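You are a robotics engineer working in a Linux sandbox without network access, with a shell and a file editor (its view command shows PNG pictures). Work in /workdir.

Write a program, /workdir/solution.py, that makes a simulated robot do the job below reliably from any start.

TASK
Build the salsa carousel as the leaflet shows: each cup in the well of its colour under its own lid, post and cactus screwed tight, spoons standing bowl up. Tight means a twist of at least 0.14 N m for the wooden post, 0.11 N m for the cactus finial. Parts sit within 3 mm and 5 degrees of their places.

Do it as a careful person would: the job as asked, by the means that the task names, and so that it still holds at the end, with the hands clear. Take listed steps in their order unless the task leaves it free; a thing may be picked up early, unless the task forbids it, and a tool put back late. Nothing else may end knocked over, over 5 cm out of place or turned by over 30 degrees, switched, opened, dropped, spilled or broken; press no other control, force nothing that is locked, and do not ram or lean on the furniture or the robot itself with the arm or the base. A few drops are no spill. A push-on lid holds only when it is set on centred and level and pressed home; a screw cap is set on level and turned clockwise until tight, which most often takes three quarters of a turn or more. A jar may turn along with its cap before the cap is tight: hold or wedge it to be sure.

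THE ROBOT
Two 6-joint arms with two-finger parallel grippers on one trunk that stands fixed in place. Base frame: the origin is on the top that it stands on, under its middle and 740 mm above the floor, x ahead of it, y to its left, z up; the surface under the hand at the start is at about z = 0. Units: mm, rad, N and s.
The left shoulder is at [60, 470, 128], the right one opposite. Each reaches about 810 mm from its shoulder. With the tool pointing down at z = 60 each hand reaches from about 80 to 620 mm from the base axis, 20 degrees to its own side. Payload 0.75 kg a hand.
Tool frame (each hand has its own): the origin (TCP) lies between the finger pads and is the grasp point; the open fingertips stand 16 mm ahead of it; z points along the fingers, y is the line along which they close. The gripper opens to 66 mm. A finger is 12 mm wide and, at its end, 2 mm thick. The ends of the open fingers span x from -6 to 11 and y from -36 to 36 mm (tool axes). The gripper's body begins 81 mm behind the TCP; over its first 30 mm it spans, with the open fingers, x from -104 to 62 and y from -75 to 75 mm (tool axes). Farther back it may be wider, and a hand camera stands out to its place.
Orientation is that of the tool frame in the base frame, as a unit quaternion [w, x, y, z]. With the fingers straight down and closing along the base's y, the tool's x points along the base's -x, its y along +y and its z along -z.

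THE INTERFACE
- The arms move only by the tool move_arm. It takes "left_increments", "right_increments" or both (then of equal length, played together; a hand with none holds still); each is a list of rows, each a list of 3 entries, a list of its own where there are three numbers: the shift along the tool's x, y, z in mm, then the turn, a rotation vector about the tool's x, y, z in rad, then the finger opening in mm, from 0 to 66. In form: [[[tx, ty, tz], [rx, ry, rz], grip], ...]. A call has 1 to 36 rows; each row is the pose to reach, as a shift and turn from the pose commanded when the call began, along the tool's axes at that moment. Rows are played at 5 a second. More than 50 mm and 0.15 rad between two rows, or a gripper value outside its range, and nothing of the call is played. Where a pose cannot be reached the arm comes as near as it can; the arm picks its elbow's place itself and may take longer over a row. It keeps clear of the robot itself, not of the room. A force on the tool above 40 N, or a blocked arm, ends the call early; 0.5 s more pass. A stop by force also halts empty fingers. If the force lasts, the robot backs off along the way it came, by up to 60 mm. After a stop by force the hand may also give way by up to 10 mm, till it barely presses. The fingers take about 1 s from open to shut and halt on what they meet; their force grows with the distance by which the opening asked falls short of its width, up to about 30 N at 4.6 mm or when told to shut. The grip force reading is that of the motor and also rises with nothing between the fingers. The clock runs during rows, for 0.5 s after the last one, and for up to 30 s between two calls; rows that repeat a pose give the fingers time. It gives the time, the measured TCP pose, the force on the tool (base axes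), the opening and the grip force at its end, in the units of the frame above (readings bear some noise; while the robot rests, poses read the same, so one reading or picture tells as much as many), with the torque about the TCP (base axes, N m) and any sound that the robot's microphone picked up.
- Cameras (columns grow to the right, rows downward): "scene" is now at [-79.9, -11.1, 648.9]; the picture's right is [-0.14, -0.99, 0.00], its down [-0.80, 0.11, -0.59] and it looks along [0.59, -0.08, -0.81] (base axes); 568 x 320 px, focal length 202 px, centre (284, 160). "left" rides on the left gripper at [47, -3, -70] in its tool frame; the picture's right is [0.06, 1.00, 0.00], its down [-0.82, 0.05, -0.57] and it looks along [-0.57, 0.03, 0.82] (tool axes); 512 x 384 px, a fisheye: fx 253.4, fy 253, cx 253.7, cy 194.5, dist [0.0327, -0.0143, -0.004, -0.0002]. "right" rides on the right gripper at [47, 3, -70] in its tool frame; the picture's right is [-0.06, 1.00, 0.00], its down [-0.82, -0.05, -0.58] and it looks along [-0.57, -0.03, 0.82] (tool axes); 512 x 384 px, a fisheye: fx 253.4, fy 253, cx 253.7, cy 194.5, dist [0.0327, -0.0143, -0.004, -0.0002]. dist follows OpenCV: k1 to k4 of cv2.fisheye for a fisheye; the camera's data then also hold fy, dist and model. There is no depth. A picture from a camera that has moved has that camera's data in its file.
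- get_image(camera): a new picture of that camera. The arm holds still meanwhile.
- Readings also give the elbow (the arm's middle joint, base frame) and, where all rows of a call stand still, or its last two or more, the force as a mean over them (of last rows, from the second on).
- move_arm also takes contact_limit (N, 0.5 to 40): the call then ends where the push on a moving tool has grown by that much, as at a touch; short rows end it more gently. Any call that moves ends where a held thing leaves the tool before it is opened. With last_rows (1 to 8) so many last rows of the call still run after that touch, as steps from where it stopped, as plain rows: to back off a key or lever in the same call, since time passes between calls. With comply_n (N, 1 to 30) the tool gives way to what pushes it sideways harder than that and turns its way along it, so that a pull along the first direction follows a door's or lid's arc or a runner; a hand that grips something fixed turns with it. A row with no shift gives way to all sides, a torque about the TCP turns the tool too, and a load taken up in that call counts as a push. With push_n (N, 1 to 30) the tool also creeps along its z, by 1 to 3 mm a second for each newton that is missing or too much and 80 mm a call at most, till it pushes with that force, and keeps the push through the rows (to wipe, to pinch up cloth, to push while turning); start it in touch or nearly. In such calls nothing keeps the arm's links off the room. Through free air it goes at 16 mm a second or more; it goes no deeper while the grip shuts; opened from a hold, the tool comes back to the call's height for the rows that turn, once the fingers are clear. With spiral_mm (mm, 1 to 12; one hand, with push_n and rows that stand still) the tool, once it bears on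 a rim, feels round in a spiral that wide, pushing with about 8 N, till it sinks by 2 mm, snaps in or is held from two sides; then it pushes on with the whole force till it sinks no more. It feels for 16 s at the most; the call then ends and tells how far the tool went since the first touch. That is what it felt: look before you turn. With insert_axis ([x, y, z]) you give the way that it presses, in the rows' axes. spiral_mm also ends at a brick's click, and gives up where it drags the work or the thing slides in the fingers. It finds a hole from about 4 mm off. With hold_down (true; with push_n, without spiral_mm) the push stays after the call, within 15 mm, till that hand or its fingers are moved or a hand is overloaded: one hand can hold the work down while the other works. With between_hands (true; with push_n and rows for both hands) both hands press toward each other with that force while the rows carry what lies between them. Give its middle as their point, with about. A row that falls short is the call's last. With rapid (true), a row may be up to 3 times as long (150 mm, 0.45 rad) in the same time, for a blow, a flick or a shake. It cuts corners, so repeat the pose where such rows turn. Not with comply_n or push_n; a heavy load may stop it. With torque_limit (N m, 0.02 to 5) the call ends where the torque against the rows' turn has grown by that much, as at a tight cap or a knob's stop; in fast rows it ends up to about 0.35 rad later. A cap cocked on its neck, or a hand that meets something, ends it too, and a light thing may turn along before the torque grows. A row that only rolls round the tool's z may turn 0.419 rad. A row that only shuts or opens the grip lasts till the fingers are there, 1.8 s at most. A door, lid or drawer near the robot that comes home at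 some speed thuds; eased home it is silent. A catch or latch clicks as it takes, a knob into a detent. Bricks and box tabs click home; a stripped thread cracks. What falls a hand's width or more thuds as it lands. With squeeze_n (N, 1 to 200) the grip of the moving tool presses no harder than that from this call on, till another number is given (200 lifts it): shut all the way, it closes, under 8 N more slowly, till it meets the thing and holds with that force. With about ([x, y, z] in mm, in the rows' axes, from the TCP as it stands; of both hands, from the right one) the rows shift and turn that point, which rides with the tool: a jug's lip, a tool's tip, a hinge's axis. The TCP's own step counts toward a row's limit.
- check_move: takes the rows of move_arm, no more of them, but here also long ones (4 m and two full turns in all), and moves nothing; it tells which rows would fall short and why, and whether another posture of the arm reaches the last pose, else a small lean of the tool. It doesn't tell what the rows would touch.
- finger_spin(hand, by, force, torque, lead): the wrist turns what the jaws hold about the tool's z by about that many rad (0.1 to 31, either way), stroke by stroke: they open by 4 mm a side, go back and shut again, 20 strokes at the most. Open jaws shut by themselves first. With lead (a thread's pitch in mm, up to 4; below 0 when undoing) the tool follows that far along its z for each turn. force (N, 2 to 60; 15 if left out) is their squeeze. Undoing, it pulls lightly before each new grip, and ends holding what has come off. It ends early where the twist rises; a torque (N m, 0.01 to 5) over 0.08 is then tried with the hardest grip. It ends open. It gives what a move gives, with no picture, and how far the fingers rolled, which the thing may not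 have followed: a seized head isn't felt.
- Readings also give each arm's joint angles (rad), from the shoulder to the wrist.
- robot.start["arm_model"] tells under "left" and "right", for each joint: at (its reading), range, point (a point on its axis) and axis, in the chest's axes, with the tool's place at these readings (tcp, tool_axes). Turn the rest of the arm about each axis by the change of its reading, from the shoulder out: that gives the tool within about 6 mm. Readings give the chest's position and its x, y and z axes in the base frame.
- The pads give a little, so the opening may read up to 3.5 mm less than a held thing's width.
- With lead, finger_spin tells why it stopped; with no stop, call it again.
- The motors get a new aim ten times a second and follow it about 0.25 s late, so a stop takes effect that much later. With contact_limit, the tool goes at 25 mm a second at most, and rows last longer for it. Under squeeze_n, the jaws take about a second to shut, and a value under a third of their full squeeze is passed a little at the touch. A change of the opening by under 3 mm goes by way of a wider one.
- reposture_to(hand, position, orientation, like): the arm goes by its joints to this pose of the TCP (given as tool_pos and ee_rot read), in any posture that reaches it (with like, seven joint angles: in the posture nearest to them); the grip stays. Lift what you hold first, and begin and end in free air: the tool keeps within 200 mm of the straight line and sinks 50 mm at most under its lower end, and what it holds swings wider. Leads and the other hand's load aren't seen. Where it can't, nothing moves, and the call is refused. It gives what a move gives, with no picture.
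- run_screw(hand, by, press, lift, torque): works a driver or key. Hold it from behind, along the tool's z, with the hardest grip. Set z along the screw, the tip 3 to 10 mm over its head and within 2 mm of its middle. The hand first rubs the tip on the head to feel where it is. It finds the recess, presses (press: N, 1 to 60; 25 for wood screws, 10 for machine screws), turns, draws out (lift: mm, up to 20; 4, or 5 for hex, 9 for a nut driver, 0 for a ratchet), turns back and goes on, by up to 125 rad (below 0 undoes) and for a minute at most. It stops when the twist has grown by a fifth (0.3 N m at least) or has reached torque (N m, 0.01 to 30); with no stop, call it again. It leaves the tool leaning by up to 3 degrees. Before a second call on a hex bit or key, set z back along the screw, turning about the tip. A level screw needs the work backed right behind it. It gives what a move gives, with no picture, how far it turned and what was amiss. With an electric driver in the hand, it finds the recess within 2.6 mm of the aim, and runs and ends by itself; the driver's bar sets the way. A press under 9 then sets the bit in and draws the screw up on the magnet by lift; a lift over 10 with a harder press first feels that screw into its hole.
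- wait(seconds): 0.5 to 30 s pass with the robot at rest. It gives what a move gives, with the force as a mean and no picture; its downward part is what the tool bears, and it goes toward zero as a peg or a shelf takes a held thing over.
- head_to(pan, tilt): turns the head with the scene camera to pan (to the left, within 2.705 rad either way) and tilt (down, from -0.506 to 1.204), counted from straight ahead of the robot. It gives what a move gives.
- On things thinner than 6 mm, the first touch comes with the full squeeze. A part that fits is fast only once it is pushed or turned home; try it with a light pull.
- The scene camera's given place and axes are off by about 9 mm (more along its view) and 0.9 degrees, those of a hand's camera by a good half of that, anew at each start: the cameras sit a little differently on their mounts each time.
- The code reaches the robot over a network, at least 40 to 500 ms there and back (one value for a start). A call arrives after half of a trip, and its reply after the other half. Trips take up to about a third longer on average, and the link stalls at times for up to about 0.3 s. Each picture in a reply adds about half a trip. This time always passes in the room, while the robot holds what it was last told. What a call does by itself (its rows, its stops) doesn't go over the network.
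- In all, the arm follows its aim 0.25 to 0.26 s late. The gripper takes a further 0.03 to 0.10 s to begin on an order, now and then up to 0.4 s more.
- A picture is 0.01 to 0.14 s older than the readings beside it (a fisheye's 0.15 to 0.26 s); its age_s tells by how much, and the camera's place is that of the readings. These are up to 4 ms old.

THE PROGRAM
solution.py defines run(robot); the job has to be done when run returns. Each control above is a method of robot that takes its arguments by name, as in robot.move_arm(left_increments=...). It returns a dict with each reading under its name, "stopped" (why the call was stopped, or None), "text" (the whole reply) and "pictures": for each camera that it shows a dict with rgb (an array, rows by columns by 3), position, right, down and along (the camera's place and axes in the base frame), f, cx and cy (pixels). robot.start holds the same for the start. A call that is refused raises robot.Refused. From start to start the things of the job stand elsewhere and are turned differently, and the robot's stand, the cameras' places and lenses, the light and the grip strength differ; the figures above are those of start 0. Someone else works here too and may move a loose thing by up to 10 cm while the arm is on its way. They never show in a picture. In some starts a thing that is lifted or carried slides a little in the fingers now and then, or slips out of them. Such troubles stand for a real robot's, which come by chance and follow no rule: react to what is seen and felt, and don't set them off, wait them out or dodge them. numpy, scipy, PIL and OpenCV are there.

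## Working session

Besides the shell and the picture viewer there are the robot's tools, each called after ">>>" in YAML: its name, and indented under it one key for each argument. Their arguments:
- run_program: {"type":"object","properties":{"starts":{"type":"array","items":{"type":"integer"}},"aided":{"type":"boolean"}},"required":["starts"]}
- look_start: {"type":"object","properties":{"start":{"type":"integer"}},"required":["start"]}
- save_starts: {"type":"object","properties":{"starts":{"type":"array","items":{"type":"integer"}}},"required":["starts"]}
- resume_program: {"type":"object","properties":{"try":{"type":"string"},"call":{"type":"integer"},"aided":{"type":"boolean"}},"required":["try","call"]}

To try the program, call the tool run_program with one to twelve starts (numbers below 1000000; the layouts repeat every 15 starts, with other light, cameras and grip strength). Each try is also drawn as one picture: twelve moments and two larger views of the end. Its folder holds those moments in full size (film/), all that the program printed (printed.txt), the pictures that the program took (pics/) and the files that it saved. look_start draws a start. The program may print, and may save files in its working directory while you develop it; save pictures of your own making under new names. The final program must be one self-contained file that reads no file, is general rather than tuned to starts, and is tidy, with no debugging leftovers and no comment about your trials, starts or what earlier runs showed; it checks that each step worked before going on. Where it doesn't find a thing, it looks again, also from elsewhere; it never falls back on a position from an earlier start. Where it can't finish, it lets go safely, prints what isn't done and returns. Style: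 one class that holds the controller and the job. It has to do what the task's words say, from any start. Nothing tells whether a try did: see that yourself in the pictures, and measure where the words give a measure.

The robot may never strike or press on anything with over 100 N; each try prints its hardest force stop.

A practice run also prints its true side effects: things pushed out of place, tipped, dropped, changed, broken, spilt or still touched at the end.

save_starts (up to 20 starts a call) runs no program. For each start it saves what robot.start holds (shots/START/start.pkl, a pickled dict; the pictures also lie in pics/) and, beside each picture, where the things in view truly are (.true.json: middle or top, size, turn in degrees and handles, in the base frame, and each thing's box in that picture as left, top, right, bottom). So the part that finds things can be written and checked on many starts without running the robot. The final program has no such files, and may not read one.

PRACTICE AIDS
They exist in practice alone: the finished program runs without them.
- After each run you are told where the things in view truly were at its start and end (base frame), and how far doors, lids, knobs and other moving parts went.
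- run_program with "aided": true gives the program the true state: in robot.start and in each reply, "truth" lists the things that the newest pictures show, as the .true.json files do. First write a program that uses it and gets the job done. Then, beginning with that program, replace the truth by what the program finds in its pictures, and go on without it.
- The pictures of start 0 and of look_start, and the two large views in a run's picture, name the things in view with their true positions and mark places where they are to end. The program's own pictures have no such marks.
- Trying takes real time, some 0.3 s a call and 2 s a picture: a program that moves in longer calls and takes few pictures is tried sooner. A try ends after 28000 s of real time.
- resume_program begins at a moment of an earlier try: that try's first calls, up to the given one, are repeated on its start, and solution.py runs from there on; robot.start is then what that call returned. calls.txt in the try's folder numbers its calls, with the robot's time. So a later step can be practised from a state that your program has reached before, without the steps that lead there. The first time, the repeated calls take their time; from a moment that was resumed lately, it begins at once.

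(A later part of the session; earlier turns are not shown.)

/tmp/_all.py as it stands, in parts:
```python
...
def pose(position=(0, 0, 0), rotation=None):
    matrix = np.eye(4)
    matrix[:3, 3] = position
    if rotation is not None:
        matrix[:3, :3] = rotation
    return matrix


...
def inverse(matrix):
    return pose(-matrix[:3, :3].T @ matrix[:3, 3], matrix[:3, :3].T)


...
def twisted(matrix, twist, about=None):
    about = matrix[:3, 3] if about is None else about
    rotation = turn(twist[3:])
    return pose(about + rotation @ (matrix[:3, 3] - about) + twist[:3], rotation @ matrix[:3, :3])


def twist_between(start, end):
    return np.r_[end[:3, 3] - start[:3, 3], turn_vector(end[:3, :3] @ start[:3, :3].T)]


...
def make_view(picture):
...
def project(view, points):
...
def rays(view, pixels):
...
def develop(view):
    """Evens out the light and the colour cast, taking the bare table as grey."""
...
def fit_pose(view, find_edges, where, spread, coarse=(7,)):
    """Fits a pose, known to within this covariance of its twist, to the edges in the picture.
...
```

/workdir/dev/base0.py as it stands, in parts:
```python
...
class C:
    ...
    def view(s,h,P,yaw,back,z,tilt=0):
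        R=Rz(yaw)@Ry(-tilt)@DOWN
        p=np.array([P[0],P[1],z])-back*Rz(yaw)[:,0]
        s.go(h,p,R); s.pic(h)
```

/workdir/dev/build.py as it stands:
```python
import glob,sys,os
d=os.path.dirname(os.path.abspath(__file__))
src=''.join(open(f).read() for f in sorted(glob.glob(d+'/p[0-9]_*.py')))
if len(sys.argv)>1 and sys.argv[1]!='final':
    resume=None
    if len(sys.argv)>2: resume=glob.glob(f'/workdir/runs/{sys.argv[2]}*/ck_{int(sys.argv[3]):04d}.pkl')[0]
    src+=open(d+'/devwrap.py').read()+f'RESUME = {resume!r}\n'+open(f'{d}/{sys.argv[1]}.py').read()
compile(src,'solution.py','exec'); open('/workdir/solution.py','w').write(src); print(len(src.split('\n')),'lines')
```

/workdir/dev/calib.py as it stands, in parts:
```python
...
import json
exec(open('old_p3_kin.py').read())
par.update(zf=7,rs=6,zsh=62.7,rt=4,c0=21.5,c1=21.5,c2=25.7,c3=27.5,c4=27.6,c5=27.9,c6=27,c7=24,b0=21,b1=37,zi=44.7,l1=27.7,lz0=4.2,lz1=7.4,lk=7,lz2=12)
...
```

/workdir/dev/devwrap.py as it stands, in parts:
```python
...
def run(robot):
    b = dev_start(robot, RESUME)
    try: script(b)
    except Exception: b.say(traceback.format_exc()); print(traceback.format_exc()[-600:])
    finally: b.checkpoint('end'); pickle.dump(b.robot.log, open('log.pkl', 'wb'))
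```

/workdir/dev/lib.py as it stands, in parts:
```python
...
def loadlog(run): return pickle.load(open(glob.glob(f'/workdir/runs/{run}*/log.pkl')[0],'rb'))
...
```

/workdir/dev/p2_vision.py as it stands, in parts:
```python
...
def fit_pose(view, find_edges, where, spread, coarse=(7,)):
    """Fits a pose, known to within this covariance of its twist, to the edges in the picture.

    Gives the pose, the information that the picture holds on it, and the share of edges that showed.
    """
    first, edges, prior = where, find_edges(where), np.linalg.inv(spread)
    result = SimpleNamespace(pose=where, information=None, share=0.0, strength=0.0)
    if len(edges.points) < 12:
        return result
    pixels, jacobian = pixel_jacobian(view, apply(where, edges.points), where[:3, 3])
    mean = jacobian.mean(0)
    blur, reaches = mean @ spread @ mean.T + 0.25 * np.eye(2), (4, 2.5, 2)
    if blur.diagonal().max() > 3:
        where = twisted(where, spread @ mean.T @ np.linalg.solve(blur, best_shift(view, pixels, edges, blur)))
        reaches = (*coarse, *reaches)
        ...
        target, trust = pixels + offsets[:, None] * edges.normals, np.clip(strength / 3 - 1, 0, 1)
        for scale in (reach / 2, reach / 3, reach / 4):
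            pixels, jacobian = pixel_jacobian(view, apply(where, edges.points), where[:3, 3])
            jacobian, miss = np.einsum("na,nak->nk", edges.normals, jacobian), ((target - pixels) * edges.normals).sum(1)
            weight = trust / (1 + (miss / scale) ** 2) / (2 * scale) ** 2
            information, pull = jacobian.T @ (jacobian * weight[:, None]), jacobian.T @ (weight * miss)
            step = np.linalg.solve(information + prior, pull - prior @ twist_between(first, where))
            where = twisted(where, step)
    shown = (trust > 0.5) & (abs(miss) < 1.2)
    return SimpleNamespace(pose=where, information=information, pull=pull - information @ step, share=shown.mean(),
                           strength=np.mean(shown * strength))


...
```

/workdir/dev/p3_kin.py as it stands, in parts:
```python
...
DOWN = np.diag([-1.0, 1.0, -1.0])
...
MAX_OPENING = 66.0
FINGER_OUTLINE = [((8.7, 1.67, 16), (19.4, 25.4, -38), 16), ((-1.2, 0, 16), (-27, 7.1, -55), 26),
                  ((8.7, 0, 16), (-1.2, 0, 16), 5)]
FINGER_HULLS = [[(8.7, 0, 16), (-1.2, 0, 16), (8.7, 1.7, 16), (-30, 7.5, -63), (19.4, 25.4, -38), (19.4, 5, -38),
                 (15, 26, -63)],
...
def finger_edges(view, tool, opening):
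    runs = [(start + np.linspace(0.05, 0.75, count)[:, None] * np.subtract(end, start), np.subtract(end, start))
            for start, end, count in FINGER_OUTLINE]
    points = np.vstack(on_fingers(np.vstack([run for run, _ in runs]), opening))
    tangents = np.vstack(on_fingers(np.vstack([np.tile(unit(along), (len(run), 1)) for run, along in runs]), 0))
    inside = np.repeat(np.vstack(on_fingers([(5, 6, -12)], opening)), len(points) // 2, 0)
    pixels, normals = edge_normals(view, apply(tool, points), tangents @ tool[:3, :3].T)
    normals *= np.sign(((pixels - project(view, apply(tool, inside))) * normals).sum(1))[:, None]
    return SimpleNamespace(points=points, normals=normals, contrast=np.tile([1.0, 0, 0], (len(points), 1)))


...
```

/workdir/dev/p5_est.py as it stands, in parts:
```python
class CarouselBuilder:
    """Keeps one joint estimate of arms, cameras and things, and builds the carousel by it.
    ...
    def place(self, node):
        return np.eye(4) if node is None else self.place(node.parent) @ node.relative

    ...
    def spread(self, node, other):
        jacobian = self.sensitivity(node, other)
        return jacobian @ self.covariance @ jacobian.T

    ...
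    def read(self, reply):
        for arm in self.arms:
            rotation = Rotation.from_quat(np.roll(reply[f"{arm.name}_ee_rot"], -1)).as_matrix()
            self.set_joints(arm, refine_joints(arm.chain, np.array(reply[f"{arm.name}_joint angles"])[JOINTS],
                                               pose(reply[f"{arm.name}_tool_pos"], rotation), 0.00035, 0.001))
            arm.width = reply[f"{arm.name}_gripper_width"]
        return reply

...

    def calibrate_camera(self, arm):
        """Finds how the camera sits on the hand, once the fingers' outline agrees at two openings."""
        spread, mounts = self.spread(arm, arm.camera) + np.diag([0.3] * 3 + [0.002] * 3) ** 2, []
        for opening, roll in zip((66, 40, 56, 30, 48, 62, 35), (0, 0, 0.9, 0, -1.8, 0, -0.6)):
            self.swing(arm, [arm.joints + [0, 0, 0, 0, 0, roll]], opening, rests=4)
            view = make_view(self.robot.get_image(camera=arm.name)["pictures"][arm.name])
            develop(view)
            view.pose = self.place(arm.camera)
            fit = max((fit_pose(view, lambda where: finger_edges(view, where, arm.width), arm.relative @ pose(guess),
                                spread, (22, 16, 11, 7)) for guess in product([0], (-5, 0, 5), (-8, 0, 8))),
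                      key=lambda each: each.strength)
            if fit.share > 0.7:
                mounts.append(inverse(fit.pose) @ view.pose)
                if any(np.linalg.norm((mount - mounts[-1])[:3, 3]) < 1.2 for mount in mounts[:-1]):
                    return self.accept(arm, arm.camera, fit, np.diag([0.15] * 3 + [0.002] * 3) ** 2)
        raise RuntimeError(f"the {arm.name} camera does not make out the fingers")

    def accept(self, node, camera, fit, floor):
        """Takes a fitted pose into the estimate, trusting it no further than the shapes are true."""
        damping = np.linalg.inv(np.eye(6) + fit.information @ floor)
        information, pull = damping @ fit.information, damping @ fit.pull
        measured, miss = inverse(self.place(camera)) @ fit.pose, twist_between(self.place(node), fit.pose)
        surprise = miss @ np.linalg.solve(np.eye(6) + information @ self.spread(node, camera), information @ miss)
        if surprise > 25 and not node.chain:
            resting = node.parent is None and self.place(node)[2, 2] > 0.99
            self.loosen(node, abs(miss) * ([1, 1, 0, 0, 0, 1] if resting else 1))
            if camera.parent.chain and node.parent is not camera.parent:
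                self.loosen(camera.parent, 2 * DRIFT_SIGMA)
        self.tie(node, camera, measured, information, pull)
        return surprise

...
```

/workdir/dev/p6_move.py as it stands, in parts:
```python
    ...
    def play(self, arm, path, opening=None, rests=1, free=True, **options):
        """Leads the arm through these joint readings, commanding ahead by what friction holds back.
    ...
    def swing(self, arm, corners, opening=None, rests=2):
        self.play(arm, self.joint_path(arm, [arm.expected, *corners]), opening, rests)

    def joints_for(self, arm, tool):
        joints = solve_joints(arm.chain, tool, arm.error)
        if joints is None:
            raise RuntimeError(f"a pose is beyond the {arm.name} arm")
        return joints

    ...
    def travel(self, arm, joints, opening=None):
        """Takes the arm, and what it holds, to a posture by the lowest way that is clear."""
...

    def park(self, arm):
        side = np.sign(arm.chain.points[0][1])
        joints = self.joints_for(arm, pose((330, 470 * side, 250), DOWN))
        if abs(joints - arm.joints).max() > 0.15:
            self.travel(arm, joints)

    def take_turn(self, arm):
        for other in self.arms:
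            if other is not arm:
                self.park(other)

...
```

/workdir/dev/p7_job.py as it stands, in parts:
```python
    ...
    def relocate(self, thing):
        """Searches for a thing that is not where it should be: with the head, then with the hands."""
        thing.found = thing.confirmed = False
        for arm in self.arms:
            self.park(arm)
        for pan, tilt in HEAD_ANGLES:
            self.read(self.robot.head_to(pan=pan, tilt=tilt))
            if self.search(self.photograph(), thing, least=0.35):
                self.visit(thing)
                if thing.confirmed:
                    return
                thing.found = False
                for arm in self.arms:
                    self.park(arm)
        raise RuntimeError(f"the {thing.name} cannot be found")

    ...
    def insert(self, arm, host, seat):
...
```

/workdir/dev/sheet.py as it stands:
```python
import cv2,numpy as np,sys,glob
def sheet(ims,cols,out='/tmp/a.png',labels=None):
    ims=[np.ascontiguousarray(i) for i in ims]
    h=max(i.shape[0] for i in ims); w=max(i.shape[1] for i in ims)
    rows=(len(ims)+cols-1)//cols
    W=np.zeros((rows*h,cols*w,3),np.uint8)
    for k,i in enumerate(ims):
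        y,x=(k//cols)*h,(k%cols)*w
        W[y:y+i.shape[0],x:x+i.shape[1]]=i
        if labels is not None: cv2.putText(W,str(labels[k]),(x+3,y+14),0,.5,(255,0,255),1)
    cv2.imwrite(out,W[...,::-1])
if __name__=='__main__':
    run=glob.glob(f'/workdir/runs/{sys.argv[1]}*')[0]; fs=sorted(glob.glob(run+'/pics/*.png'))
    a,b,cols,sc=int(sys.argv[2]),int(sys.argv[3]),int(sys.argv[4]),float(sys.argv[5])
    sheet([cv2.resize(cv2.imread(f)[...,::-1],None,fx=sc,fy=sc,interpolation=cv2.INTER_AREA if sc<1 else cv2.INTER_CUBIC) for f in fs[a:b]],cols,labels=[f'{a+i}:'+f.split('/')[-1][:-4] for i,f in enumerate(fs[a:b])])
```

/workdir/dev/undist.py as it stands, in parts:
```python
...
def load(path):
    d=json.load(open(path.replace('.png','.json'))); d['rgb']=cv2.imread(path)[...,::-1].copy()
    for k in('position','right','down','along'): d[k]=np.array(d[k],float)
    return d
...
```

```bash
cd /workdir; head -20 runs/008_start1/dev.txt; python3 dev/sheet.py 008 3 10 4 0.8
```

```text
[1]   play l 17 at [328.5 472.1 247.9] miss [-1.5  2.1 -2.1 -0.6  0.4 -0.1] w 65.9 F [ 7.8 -0.6  4.3] Tz 0.01 
[2]   play l 0 at [328.1 472.1 247.8] miss [-0.4  0.1 -0.1  0.  -0.   0. ] w 65.9 F [ 8.2 -1.   4.2] Tz 0.01 
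[4]   play l 0 at [327.9 472.1 247.8] miss [-0.2 -0.  -0.   0.  -0.3  0. ] w 39.8 F [8.  0.3 4.5] Tz -0.03 
[6]   play l 10 at [327.5 471.9 247.8] miss [-0.3 -0.3  0.  -0.2 -0.   0.3] w 56.1 F [ 3.3 -0.2  1.2] Tz 0.01 
[8]   play l 0 at [327.5 471.9 247.9] miss [-0.  -0.   0.1  0.  -0.   0. ] w 30.0 F [ 3.2 -0.1  0.3] Tz -0.02 
[10]   play l 19 at [327.6 471.8 248.2] miss [ 0.1  0.   0.3 -0.  -0.2 -0.1] w 48.0 F [ 1.9 -0.7  0. ] Tz -0.01 
[12]   play l 0 at [327.6 471.8 248.2] miss [-0.  -0.   0.1  0.  -0.  -0.3] w 61.9 F [2.7 0.  0.2] Tz -0.03 
[14]   play l 7 at [327.5 471.8 248.4] miss [ 0.   0.1  0.2  0.  -0.   0.1] w 34.9 F [ 2.4 -0.1  2.4] Tz 0.01 
[15] Traceback (most recent call last):
  File "solution.py", line 1436, in run
    try: script(b)
         ~~~~~~^^^
  File "solution.py", line 1442, in script
    if RESUME is None: b.prepare(); b.checkpoint('prepared')
                       ~~~~~~~~~^^
  File "solution.py", line 1353, in prepare
    self.calibrate_camera(arm)
    ~~~~~~~~~~~~~~~~~~~~~^^^^^
  File "solution.py", line 893, in calibrate_camera
    raise RuntimeError(f"the {arm.name} camera does not make out the fingers")
```

View /tmp/a.png

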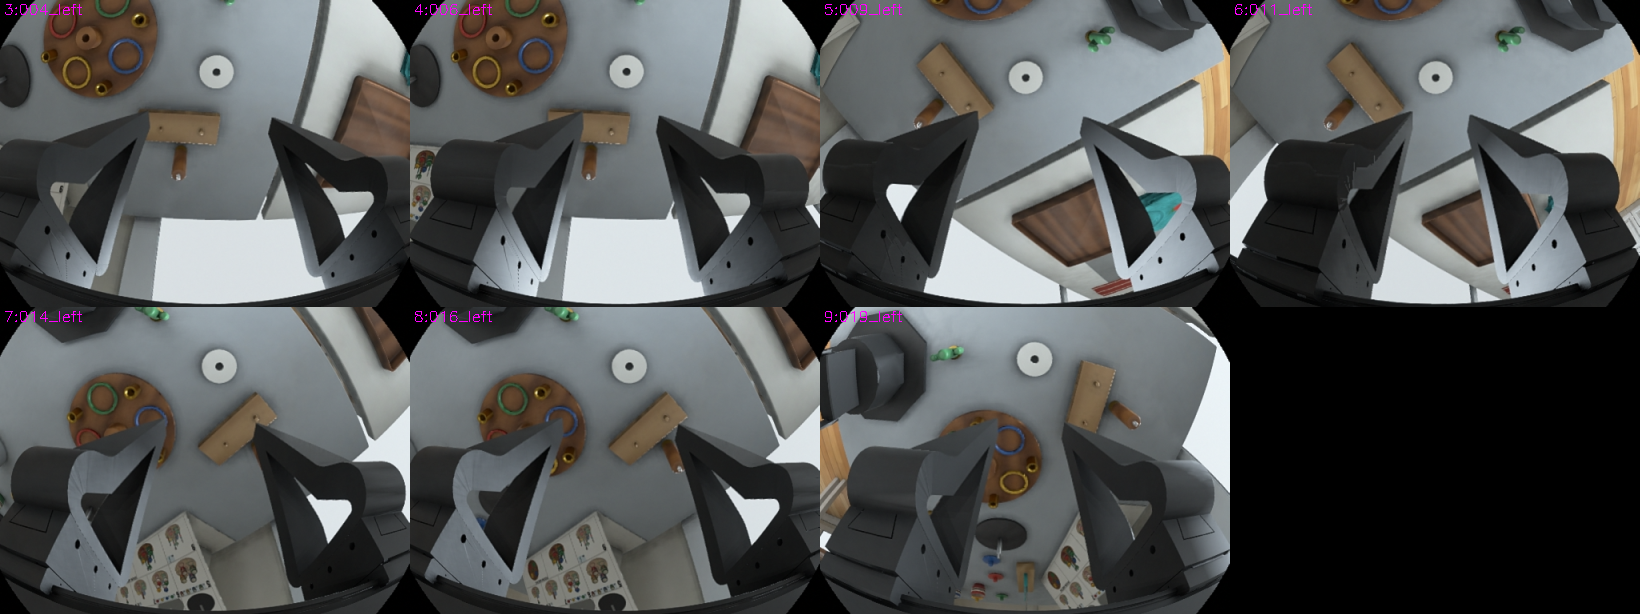

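```bash
cd /workdir/dev; cat >> lib.py <<'E'
def rundir(run): return glob.glob(f'/workdir/runs/{run}*/')[0]
def pictures(run):
    """(call, camera, picture, last readings) of a dev run."""
    L=loadlog(run); fs=[f for f in sorted(glob.glob(rundir(run)+'pics/*.png'),key=lambda f:int(os.path.basename(f).split('_')[0])) if not os.path.basename(f).startswith('000')]; out=[]; last=None
    for e in L:
        if e[1]=='get_image':
            c=e[2]['camera']; p=dict(e[3]['pictures'][c]); f=fs[len(out)]; assert c in f; p['file']=f; out.append((e[0],c,p,last))
        elif e[1] in('move_arm','head_to','wait','finger_spin'): last=e[3]
    return out
def loadrgb(p): p=dict(p); p['rgb']=cv2.imread(p['file'])[...,::-1].copy(); return p
E
cat > /tmp/t.py <<'E'
import sys; sys.path.insert(0,'/workdir/dev')
from lib import *
class F: start=pickle.load(open('/workdir/shots/1/start.pkl','rb'))
b=CarouselBuilder(F()); arm=b.arms[0]; ims=[]
for n,c,p,r in [(0,'left',None,F.start)]+pictures('008'):
    b.read(r); view=make_view(loadrgb(p) if p else F.start['pictures']['left']); develop(view); view.pose=b.place(arm.camera); spread=b.spread(arm,arm.camera)+np.diag([0.3] * 3 + [0.002] * 3) ** 2
    fit = max((fit_pose(view, lambda where: finger_edges(view, where, arm.width), arm.relative @ pose(guess), spread, (22, 16, 11, 7)) for guess in product([0], (-5, 0, 5), (-8, 0, 8))), key=lambda each: each.strength)
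    print(arm.width,fit.share,fit.strength,twist_between(arm.mount,inverse(fit.pose)@view.pose)*[1,1,1,57,57,57])
E
python3 /tmp/t.py
```

```text
65.9 0.925531914893617 44.16801606008534 [  1.55  -4.41 -13.02  -0.3    0.4    0.3 ]
65.9 0.8617021276595744 41.35063824454015 [-1.32 -0.   -3.58 -0.12  0.37  1.35]
39.8 0.9042553191489362 45.155650513012894 [-1.79 -1.13 -2.62 -0.17  0.27  1.23]
56.1 0.8829787234042553 53.30653768115879 [-2.71 -7.86  0.04 -0.31  0.13 -0.88]
30.0 0.7659574468085106 39.95454498698684 [-4.48 -5.74  2.83 -0.24  0.27 -0.19]
48.0 0.5638297872340425 30.54053562599838 [-0.75 -2.18  4.06 -0.29  0.26  0.17]
61.9 0.5957446808510638 33.58999899422708 [-0.23 -1.83  4.65 -0.32  0.3   0.17]
34.9 0.7872340425531915 21.142653478475125 [-2.11 -2.36 -3.68 -0.34  0.43  0.45]
```

```bash
cd /workdir/dev; cat > /tmp/t.py <<'E'
import sys; sys.path.insert(0,'/workdir/dev')
from lib import *
class F: start=pickle.load(open('/workdir/shots/1/start.pkl','rb'))
b=CarouselBuilder(F()); arm=b.arms[0]; ims=[]
M=twisted(arm.mount,np.array([1.55,-4.41,-13.02,-.3/57,.4/57,.3/57]))
for n,c,p,r in [pictures('008')[i] for i in(0,3)]:
    b.read(r); view=make_view(loadrgb(p)); view.pose=M
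    im=cv2.resize((255*(view.rgb/255)**.6).astype(np.uint8)[130:370,60:460],None,fx=4,fy=4,interpolation=cv2.INTER_CUBIC)
    for u in project(view,finger_edges(view,np.eye(4),arm.width).points): cv2.circle(im,(int((u[0]-60)*4+2),int((u[1]-130)*4+2)),2,(255,0,255),-1)
    ims.append(im[:800])
sheet(ims,1)
E
python3 /tmp/t.py
```

```text
(no output)
```

View /tmp/a.png

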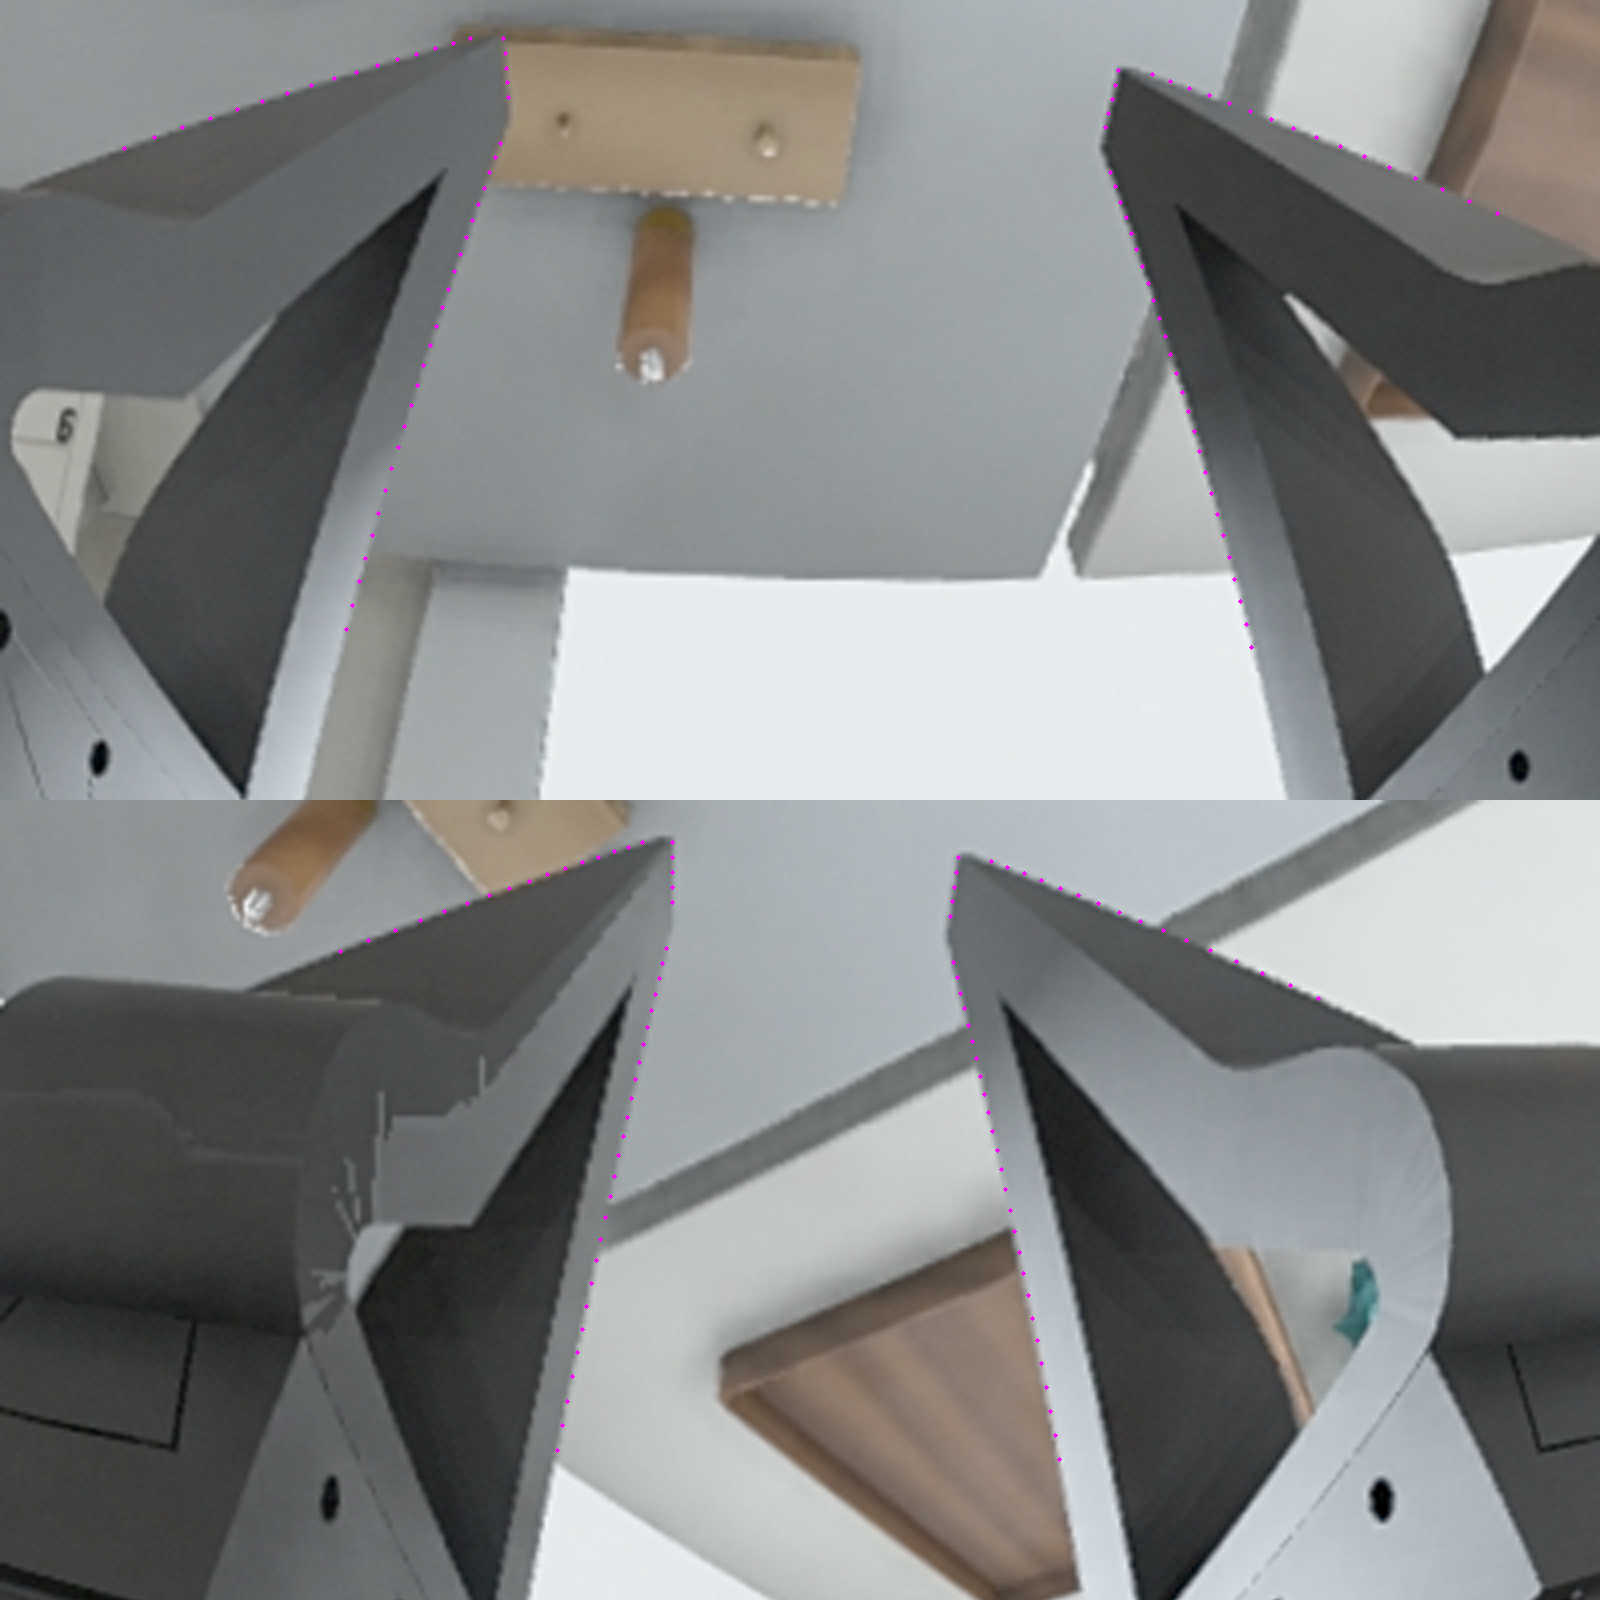

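```bash
cd /workdir/dev; cat > /tmp/t.py <<'E'
import sys; sys.path.insert(0,'/workdir/dev')
from lib import *
class F: start=pickle.load(open('/workdir/shots/1/start.pkl','rb'))
b=CarouselBuilder(F()); arm=b.arms[0]
M=twisted(arm.mount,np.array([1.55,-4.41,-13.02,-.3/57,.4/57,.3/57])); view=make_view(F.start['pictures']['left']); view.pose=M
for w,side,pts in((65.9,-1,[(447,170),(246,795),(283,315)]),(65.9,1,[(1177,205),(1353,798),(1285,295)]),(30,1,[(1000,198),(1140,798),(1205,432)]),(30,-1,[(636,175),(497,798),(472,425)])):
    d=rays(view,(np.array(pts)-1.5)/4+[60,130]); e=M[:3,3]; n=np.array([0,side,.1]); c=w/2+1.6
    print((e+d*((c-e@n)/(d@n))[:,None]).round(1).tolist())
E
python3 /tmp/t.py
```

```text
[[2.3, -34.7, -1.9], [-16.6, -40.1, -55.2], [8.1, -37.7, -31.9]]
[[2.5, 34.8, -2.4], [-16.6, 40.0, -54.8], [6.1, 36.7, -21.8]]
[[2.1, 16.8, -2.5], [-15.0, 21.9, -53.0], [10.1, 20.8, -41.7]]
[[2.5, -16.8, -2.0], [-15.7, -21.9, -52.9], [11.1, -21.0, -43.9]]
```

```bash
cd /workdir/dev; python3 - <<'E'
s=open('p3_kin.py').read()
old=s[s.index('FINGER_OUTLINE ='):s.index('FINGER_HULLS')]
s=s.replace(old,'''FINGER_OUTLINE = [((8.7, 1.67, 16), (19.4, 25.4, -38), 22), ((-1.2, 0, 16), (-27, 7.1, -55), 26),
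                  ((8.7, 0, 16), (-1.2, 0, 16), 8), ((2.3, 1.8, -2.2), (-16.2, 7, -54), 16),
                  ((2.3, 1.8, -2.2), (10.4, 5.9, -42.5), 10)]
''').replace("[(5, 6, -12)]","[(-1, 4.9, -33)]")
open('p3_kin.py','w').write(s)
s=open('p2_vision.py').read()
s=s.replace(''' share=shown.mean(),
                           strength=np.mean(shown * strength))''',''' share=shown.mean())''').replace(", strength=0.0)",")")
s=s.replace('''    shown = (trust > 0.5) & (abs(miss) < 1.2)
    return SimpleNamespace(pose=where, information=information, pull=pull - information @ step, share=shown.mean())''','''    return SimpleNamespace(pose=where, information=information, pull=pull - information @ step,
                           share=np.mean((trust > 0.5) & (abs(miss) < 1.2)))''')
open('p2_vision.py','w').write(s)
s=open('p5_est.py').read()
old=s[s.index('    def calibrate_camera'):s.index('    def accept')]
s=s.replace(old,'''    def fit_fingers(self, arm):
        view = make_view(self.robot.get_image(camera=arm.name)["pictures"][arm.name])
        develop(view)
        view.pose = self.place(arm.camera)
        spread = self.spread(arm, arm.camera) + np.diag([0.3] * 3 + [0.002] * 3) ** 2
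        fits = [fit_pose(view, lambda where: finger_edges(view, where, arm.width), arm.relative @ pose(guess), spread,
                         coarse) for guess in product([0], (-6, 0, 6), (-10, 0, 10)) for coarse in ((7,), (18, 12, 7))]
        return max(fits, key=lambda fit: fit.share)

    def calibrate_camera(self, arm):
        """Finds how the camera sits on the hand, once the fingers' outline agrees at two openings."""
        mounts = []
        for number, opening in enumerate((66, 36, 52, 28, 60, 42, 66, 32)):
            if number > 2:
                self.park(arm)
                self.swing(arm, [arm.joints + [0, 0, 0, 0, 0.1, -0.45]])
            self.play(arm, [], opening, rests=4)
            fit = self.fit_fingers(arm)
            if fit.share > 0.5:
                mounts.append(inverse(fit.pose) @ self.place(arm.camera))
                if any(np.linalg.norm((mount - mounts[-1])[:3, 3]) < 1 for mount in mounts[:-1]):
                    self.accept(arm, arm.camera, fit, np.diag([0.15] * 3 + [0.002] * 3) ** 2)
                    return
        raise RuntimeError(f"the {arm.name} camera does not make out the fingers")

''').replace('''                self.park(arm)
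                self.swing(arm, [arm.joints + [0, 0, 0, 0, 0.1, -0.45]])''','''                self.travel(arm, self.parking(arm) + [0, 0, 0, 0, 0.4, (number - 5) * 0.9])''')
open('p5_est.py','w').write(s)
s=open('p6_move.py').read()
old=s[s.index('    def park('):s.index('    def take_turn')]
s=s.replace(old,'''    def parking(self, arm):
        return self.joints_for(arm, pose((330, arm.chain.points[0][1], 250), DOWN))

    def park(self, arm):
        if abs(self.parking(arm) - arm.joints).max() > 0.15:
            self.travel(arm, self.parking(arm))

''')
open('p6_move.py','w').write(s)
s=open('p7_job.py').read()
s=s.replace('''            self.park(arm)
            self.calibrate_camera(arm)''','''            self.calibrate_camera(arm)
            self.park(arm)''')
open('p7_job.py','w').write(s)
E
cat > t_fing.py <<'E'
from lib import *
def go(start,r,c,p):
    class F:
        def get_image(s,camera): return {'pictures':{c:p}}
    f=F(); f.start=start; b=CarouselBuilder(f); b.read(r); a=b.arms[c=='right']; fit=b.fit_fingers(a)
    return round(fit.share,2),twist_between(a.mount,inverse(fit.pose)@b.place(a.camera))[:3]
st=pickle.load(open('/workdir/shots/1/start.pkl','rb')); print(go(st,st,'left',st['pictures']['left']))
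for n,c,p,r in pictures('008'): print(go(st,r,c,loadrgb(p)))
for s in range(17,29):
    L=loadlog(f'007_start{s}'); P={e[1]:e for e in L if e[0]=='pic'}; st=L[0][1]; o=[]
    for c in('left','right'):
        a=go(st,st,c,st['pictures'][c]); b=go(st,P['scene'][3],c,P[c][2]); o+=[a[0],b[0],a[1]-b[1]]
    print(s,*o)
E
python3 t_fing.py
```

```text
(np.float64(0.88), array([  1.54,  -4.22, -13.06]))
(np.float64(0.86), array([  1.54,  -4.12, -13.18]))
(np.float64(0.88), array([  1.33,  -4.02, -12.71]))
(np.float64(0.88), array([  1.69,  -4.17, -13.35]))
(np.float64(0.9), array([  1.53,  -4.05, -13.13]))
(np.float64(0.59), array([  1.5 ,  -4.47, -12.98]))
(np.float64(0.57), array([  1.4 ,  -4.47, -12.91]))
(np.float64(0.63), array([  1.46,  -4.31, -12.95]))
17 0.84 0.9 [-0.07 -0.08  0.04] 0.86 0.84 [ 0.01 -0.03  0.02]
18 0.87 0.81 [ 0.01 -0.07  0.01] 0.91 0.91 [ 0.01 -0.07 -0.05]
19 0.85 0.86 [-0.03 -0.2   0.04] 0.76 0.83 [0.03 0.03 0.04]
20 0.85 0.83 [-0.03 -0.09 -0.02] 0.87 0.87 [0.04 0.08 0.03]
21 0.82 0.87 [-0.04 -0.06  0.04] 0.79 0.9 [ 0.03 -0.    0.05]
22 0.89 0.87 [ 0.02  0.   -0.03] 0.88 0.89 [ 0.   -0.14  0.11]
23 0.84 0.79 [-0.04 -0.01 -0.08] 0.88 0.88 [-0.03  0.   -0.05]
24 0.93 0.93 [ 0.03 -0.    0.03] 0.9 0.89 [-0.    0.01  0.06]
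25 0.91 0.91 [-0.05 -0.18  0.03] 0.85 0.88 [-0.03  0.07  0.03]
26 0.82 0.9 [-0.04 -0.14  0.01] 0.82 0.88 [ 0.03 -0.11  0.  ]
27 0.85 0.82 [ 0.01 -0.25  0.02] 0.86 0.85 [0.03 0.05 0.06]
28 0.92 0.85 [-0.03 -0.06 -0.07] 0.87 0.88 [ 0.02  0.02 -0.07]
```

```bash
cd /workdir/dev; python3 build.py s1
```

```text
1456 lines
```

>>> run_program:
  starts: [1]
  aided: true

```text
start 1: the program ran to its end; ended at 362 s after 219 calls; force stops 0; side effects: none; picture: runs/009_start1/film.png
truly, at the start (base frame, mm): carousel foot middle [331.0, 73.0, 39.0], turned 169.0 degrees; glide ring middle [339.0, 501.0, 4.0], turned 4.0 degrees; brass collar middle [147.0, 114.0, 4.0], turned 0.0 degrees; wooden turntable middle [284.0, 300.0, 17.0], turned -76.0 degrees; red salsa cup middle [272.0, -307.0, 23.0], turned -168.0 degrees; red cup lid middle [333.0, -187.0, 14.0], turned 33.0 degrees; yellow salsa cup middle [139.0, -59.0, 23.0], turned -171.0 degrees; yellow cup lid middle [263.0, -458.0, 14.0], turned -168.0 degrees; blue salsa cup middle [168.0, -364.0, 23.0], turned 0.0 degrees; blue cup lid middle [312.0, -63.0, 14.0], turned -102.0 degrees; green salsa cup middle [34.0, -228.0, 23.0], turned -99.0 degrees; green cup lid middle [373.0, -401.0, 14.0], turned 157.0 degrees; salsa spoon middle [426.0, -91.0, 66.0], turned -80.0 degrees; salsa spoon middle [435.0, -140.0, 66.0], turned -80.0 degrees; salsa spoon middle [443.0, -189.0, 66.0], turned -80.0 degrees; salsa spoon middle [452.0, -238.0, 66.0], turned -80.0 degrees
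truly, at the end (base frame, mm): carousel foot middle [331.0, 72.0, 39.0], turned 169.0 degrees; brass collar middle [331.0, 73.0, 60.0], turned -6.0 degrees; wooden turntable middle [330.0, 73.0, 39.0], turned -102.0 degrees; red salsa cup middle [272.0, -307.0, 23.0], turned -168.0 degrees; red cup lid middle [333.0, -187.0, 14.0], turned 33.0 degrees; yellow salsa cup middle [366.0, 18.0, 55.0], turned -156.0 degrees; yellow cup lid middle [263.0, -458.0, 14.0], turned -168.0 degrees; blue salsa cup middle [168.0, -364.0, 23.0], turned 0.0 degrees; blue cup lid middle [312.0, -63.0, 14.0], turned -102.0 degrees; green salsa cup middle [34.0, -228.0, 23.0], turned -99.0 degrees; green cup lid middle [373.0, -401.0, 14.0], turned 157.0 degrees; salsa spoon middle [426.0, -91.0, 66.0], turned -80.0 degrees; salsa spoon middle [435.0, -140.0, 66.0], turned -80.0 degrees; salsa spoon middle [443.0, -189.0, 66.0], turned -80.0 degrees; salsa spoon middle [452.0, -238.0, 66.0], turned -80.0 degrees; cactus finial middle [213.0, 497.0, 31.0], turned 18.0 degrees
Traceback (most recent call last):
  File "solution.py", line 1444, in run
    try: script(b)
         ~~~~~~^^^
  File "solution.py", line 1455, in script
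    if t.seat is None: b.fit(t,h,s); b.checkpoint(t.name)
                       ~~~~~^^^^^^^
  File "solution.py", line 1352, in fit
    raise RuntimeError(f"no grasp takes the {thing.name} to its place")
RuntimeError: no grasp takes the blue cup to its place
```

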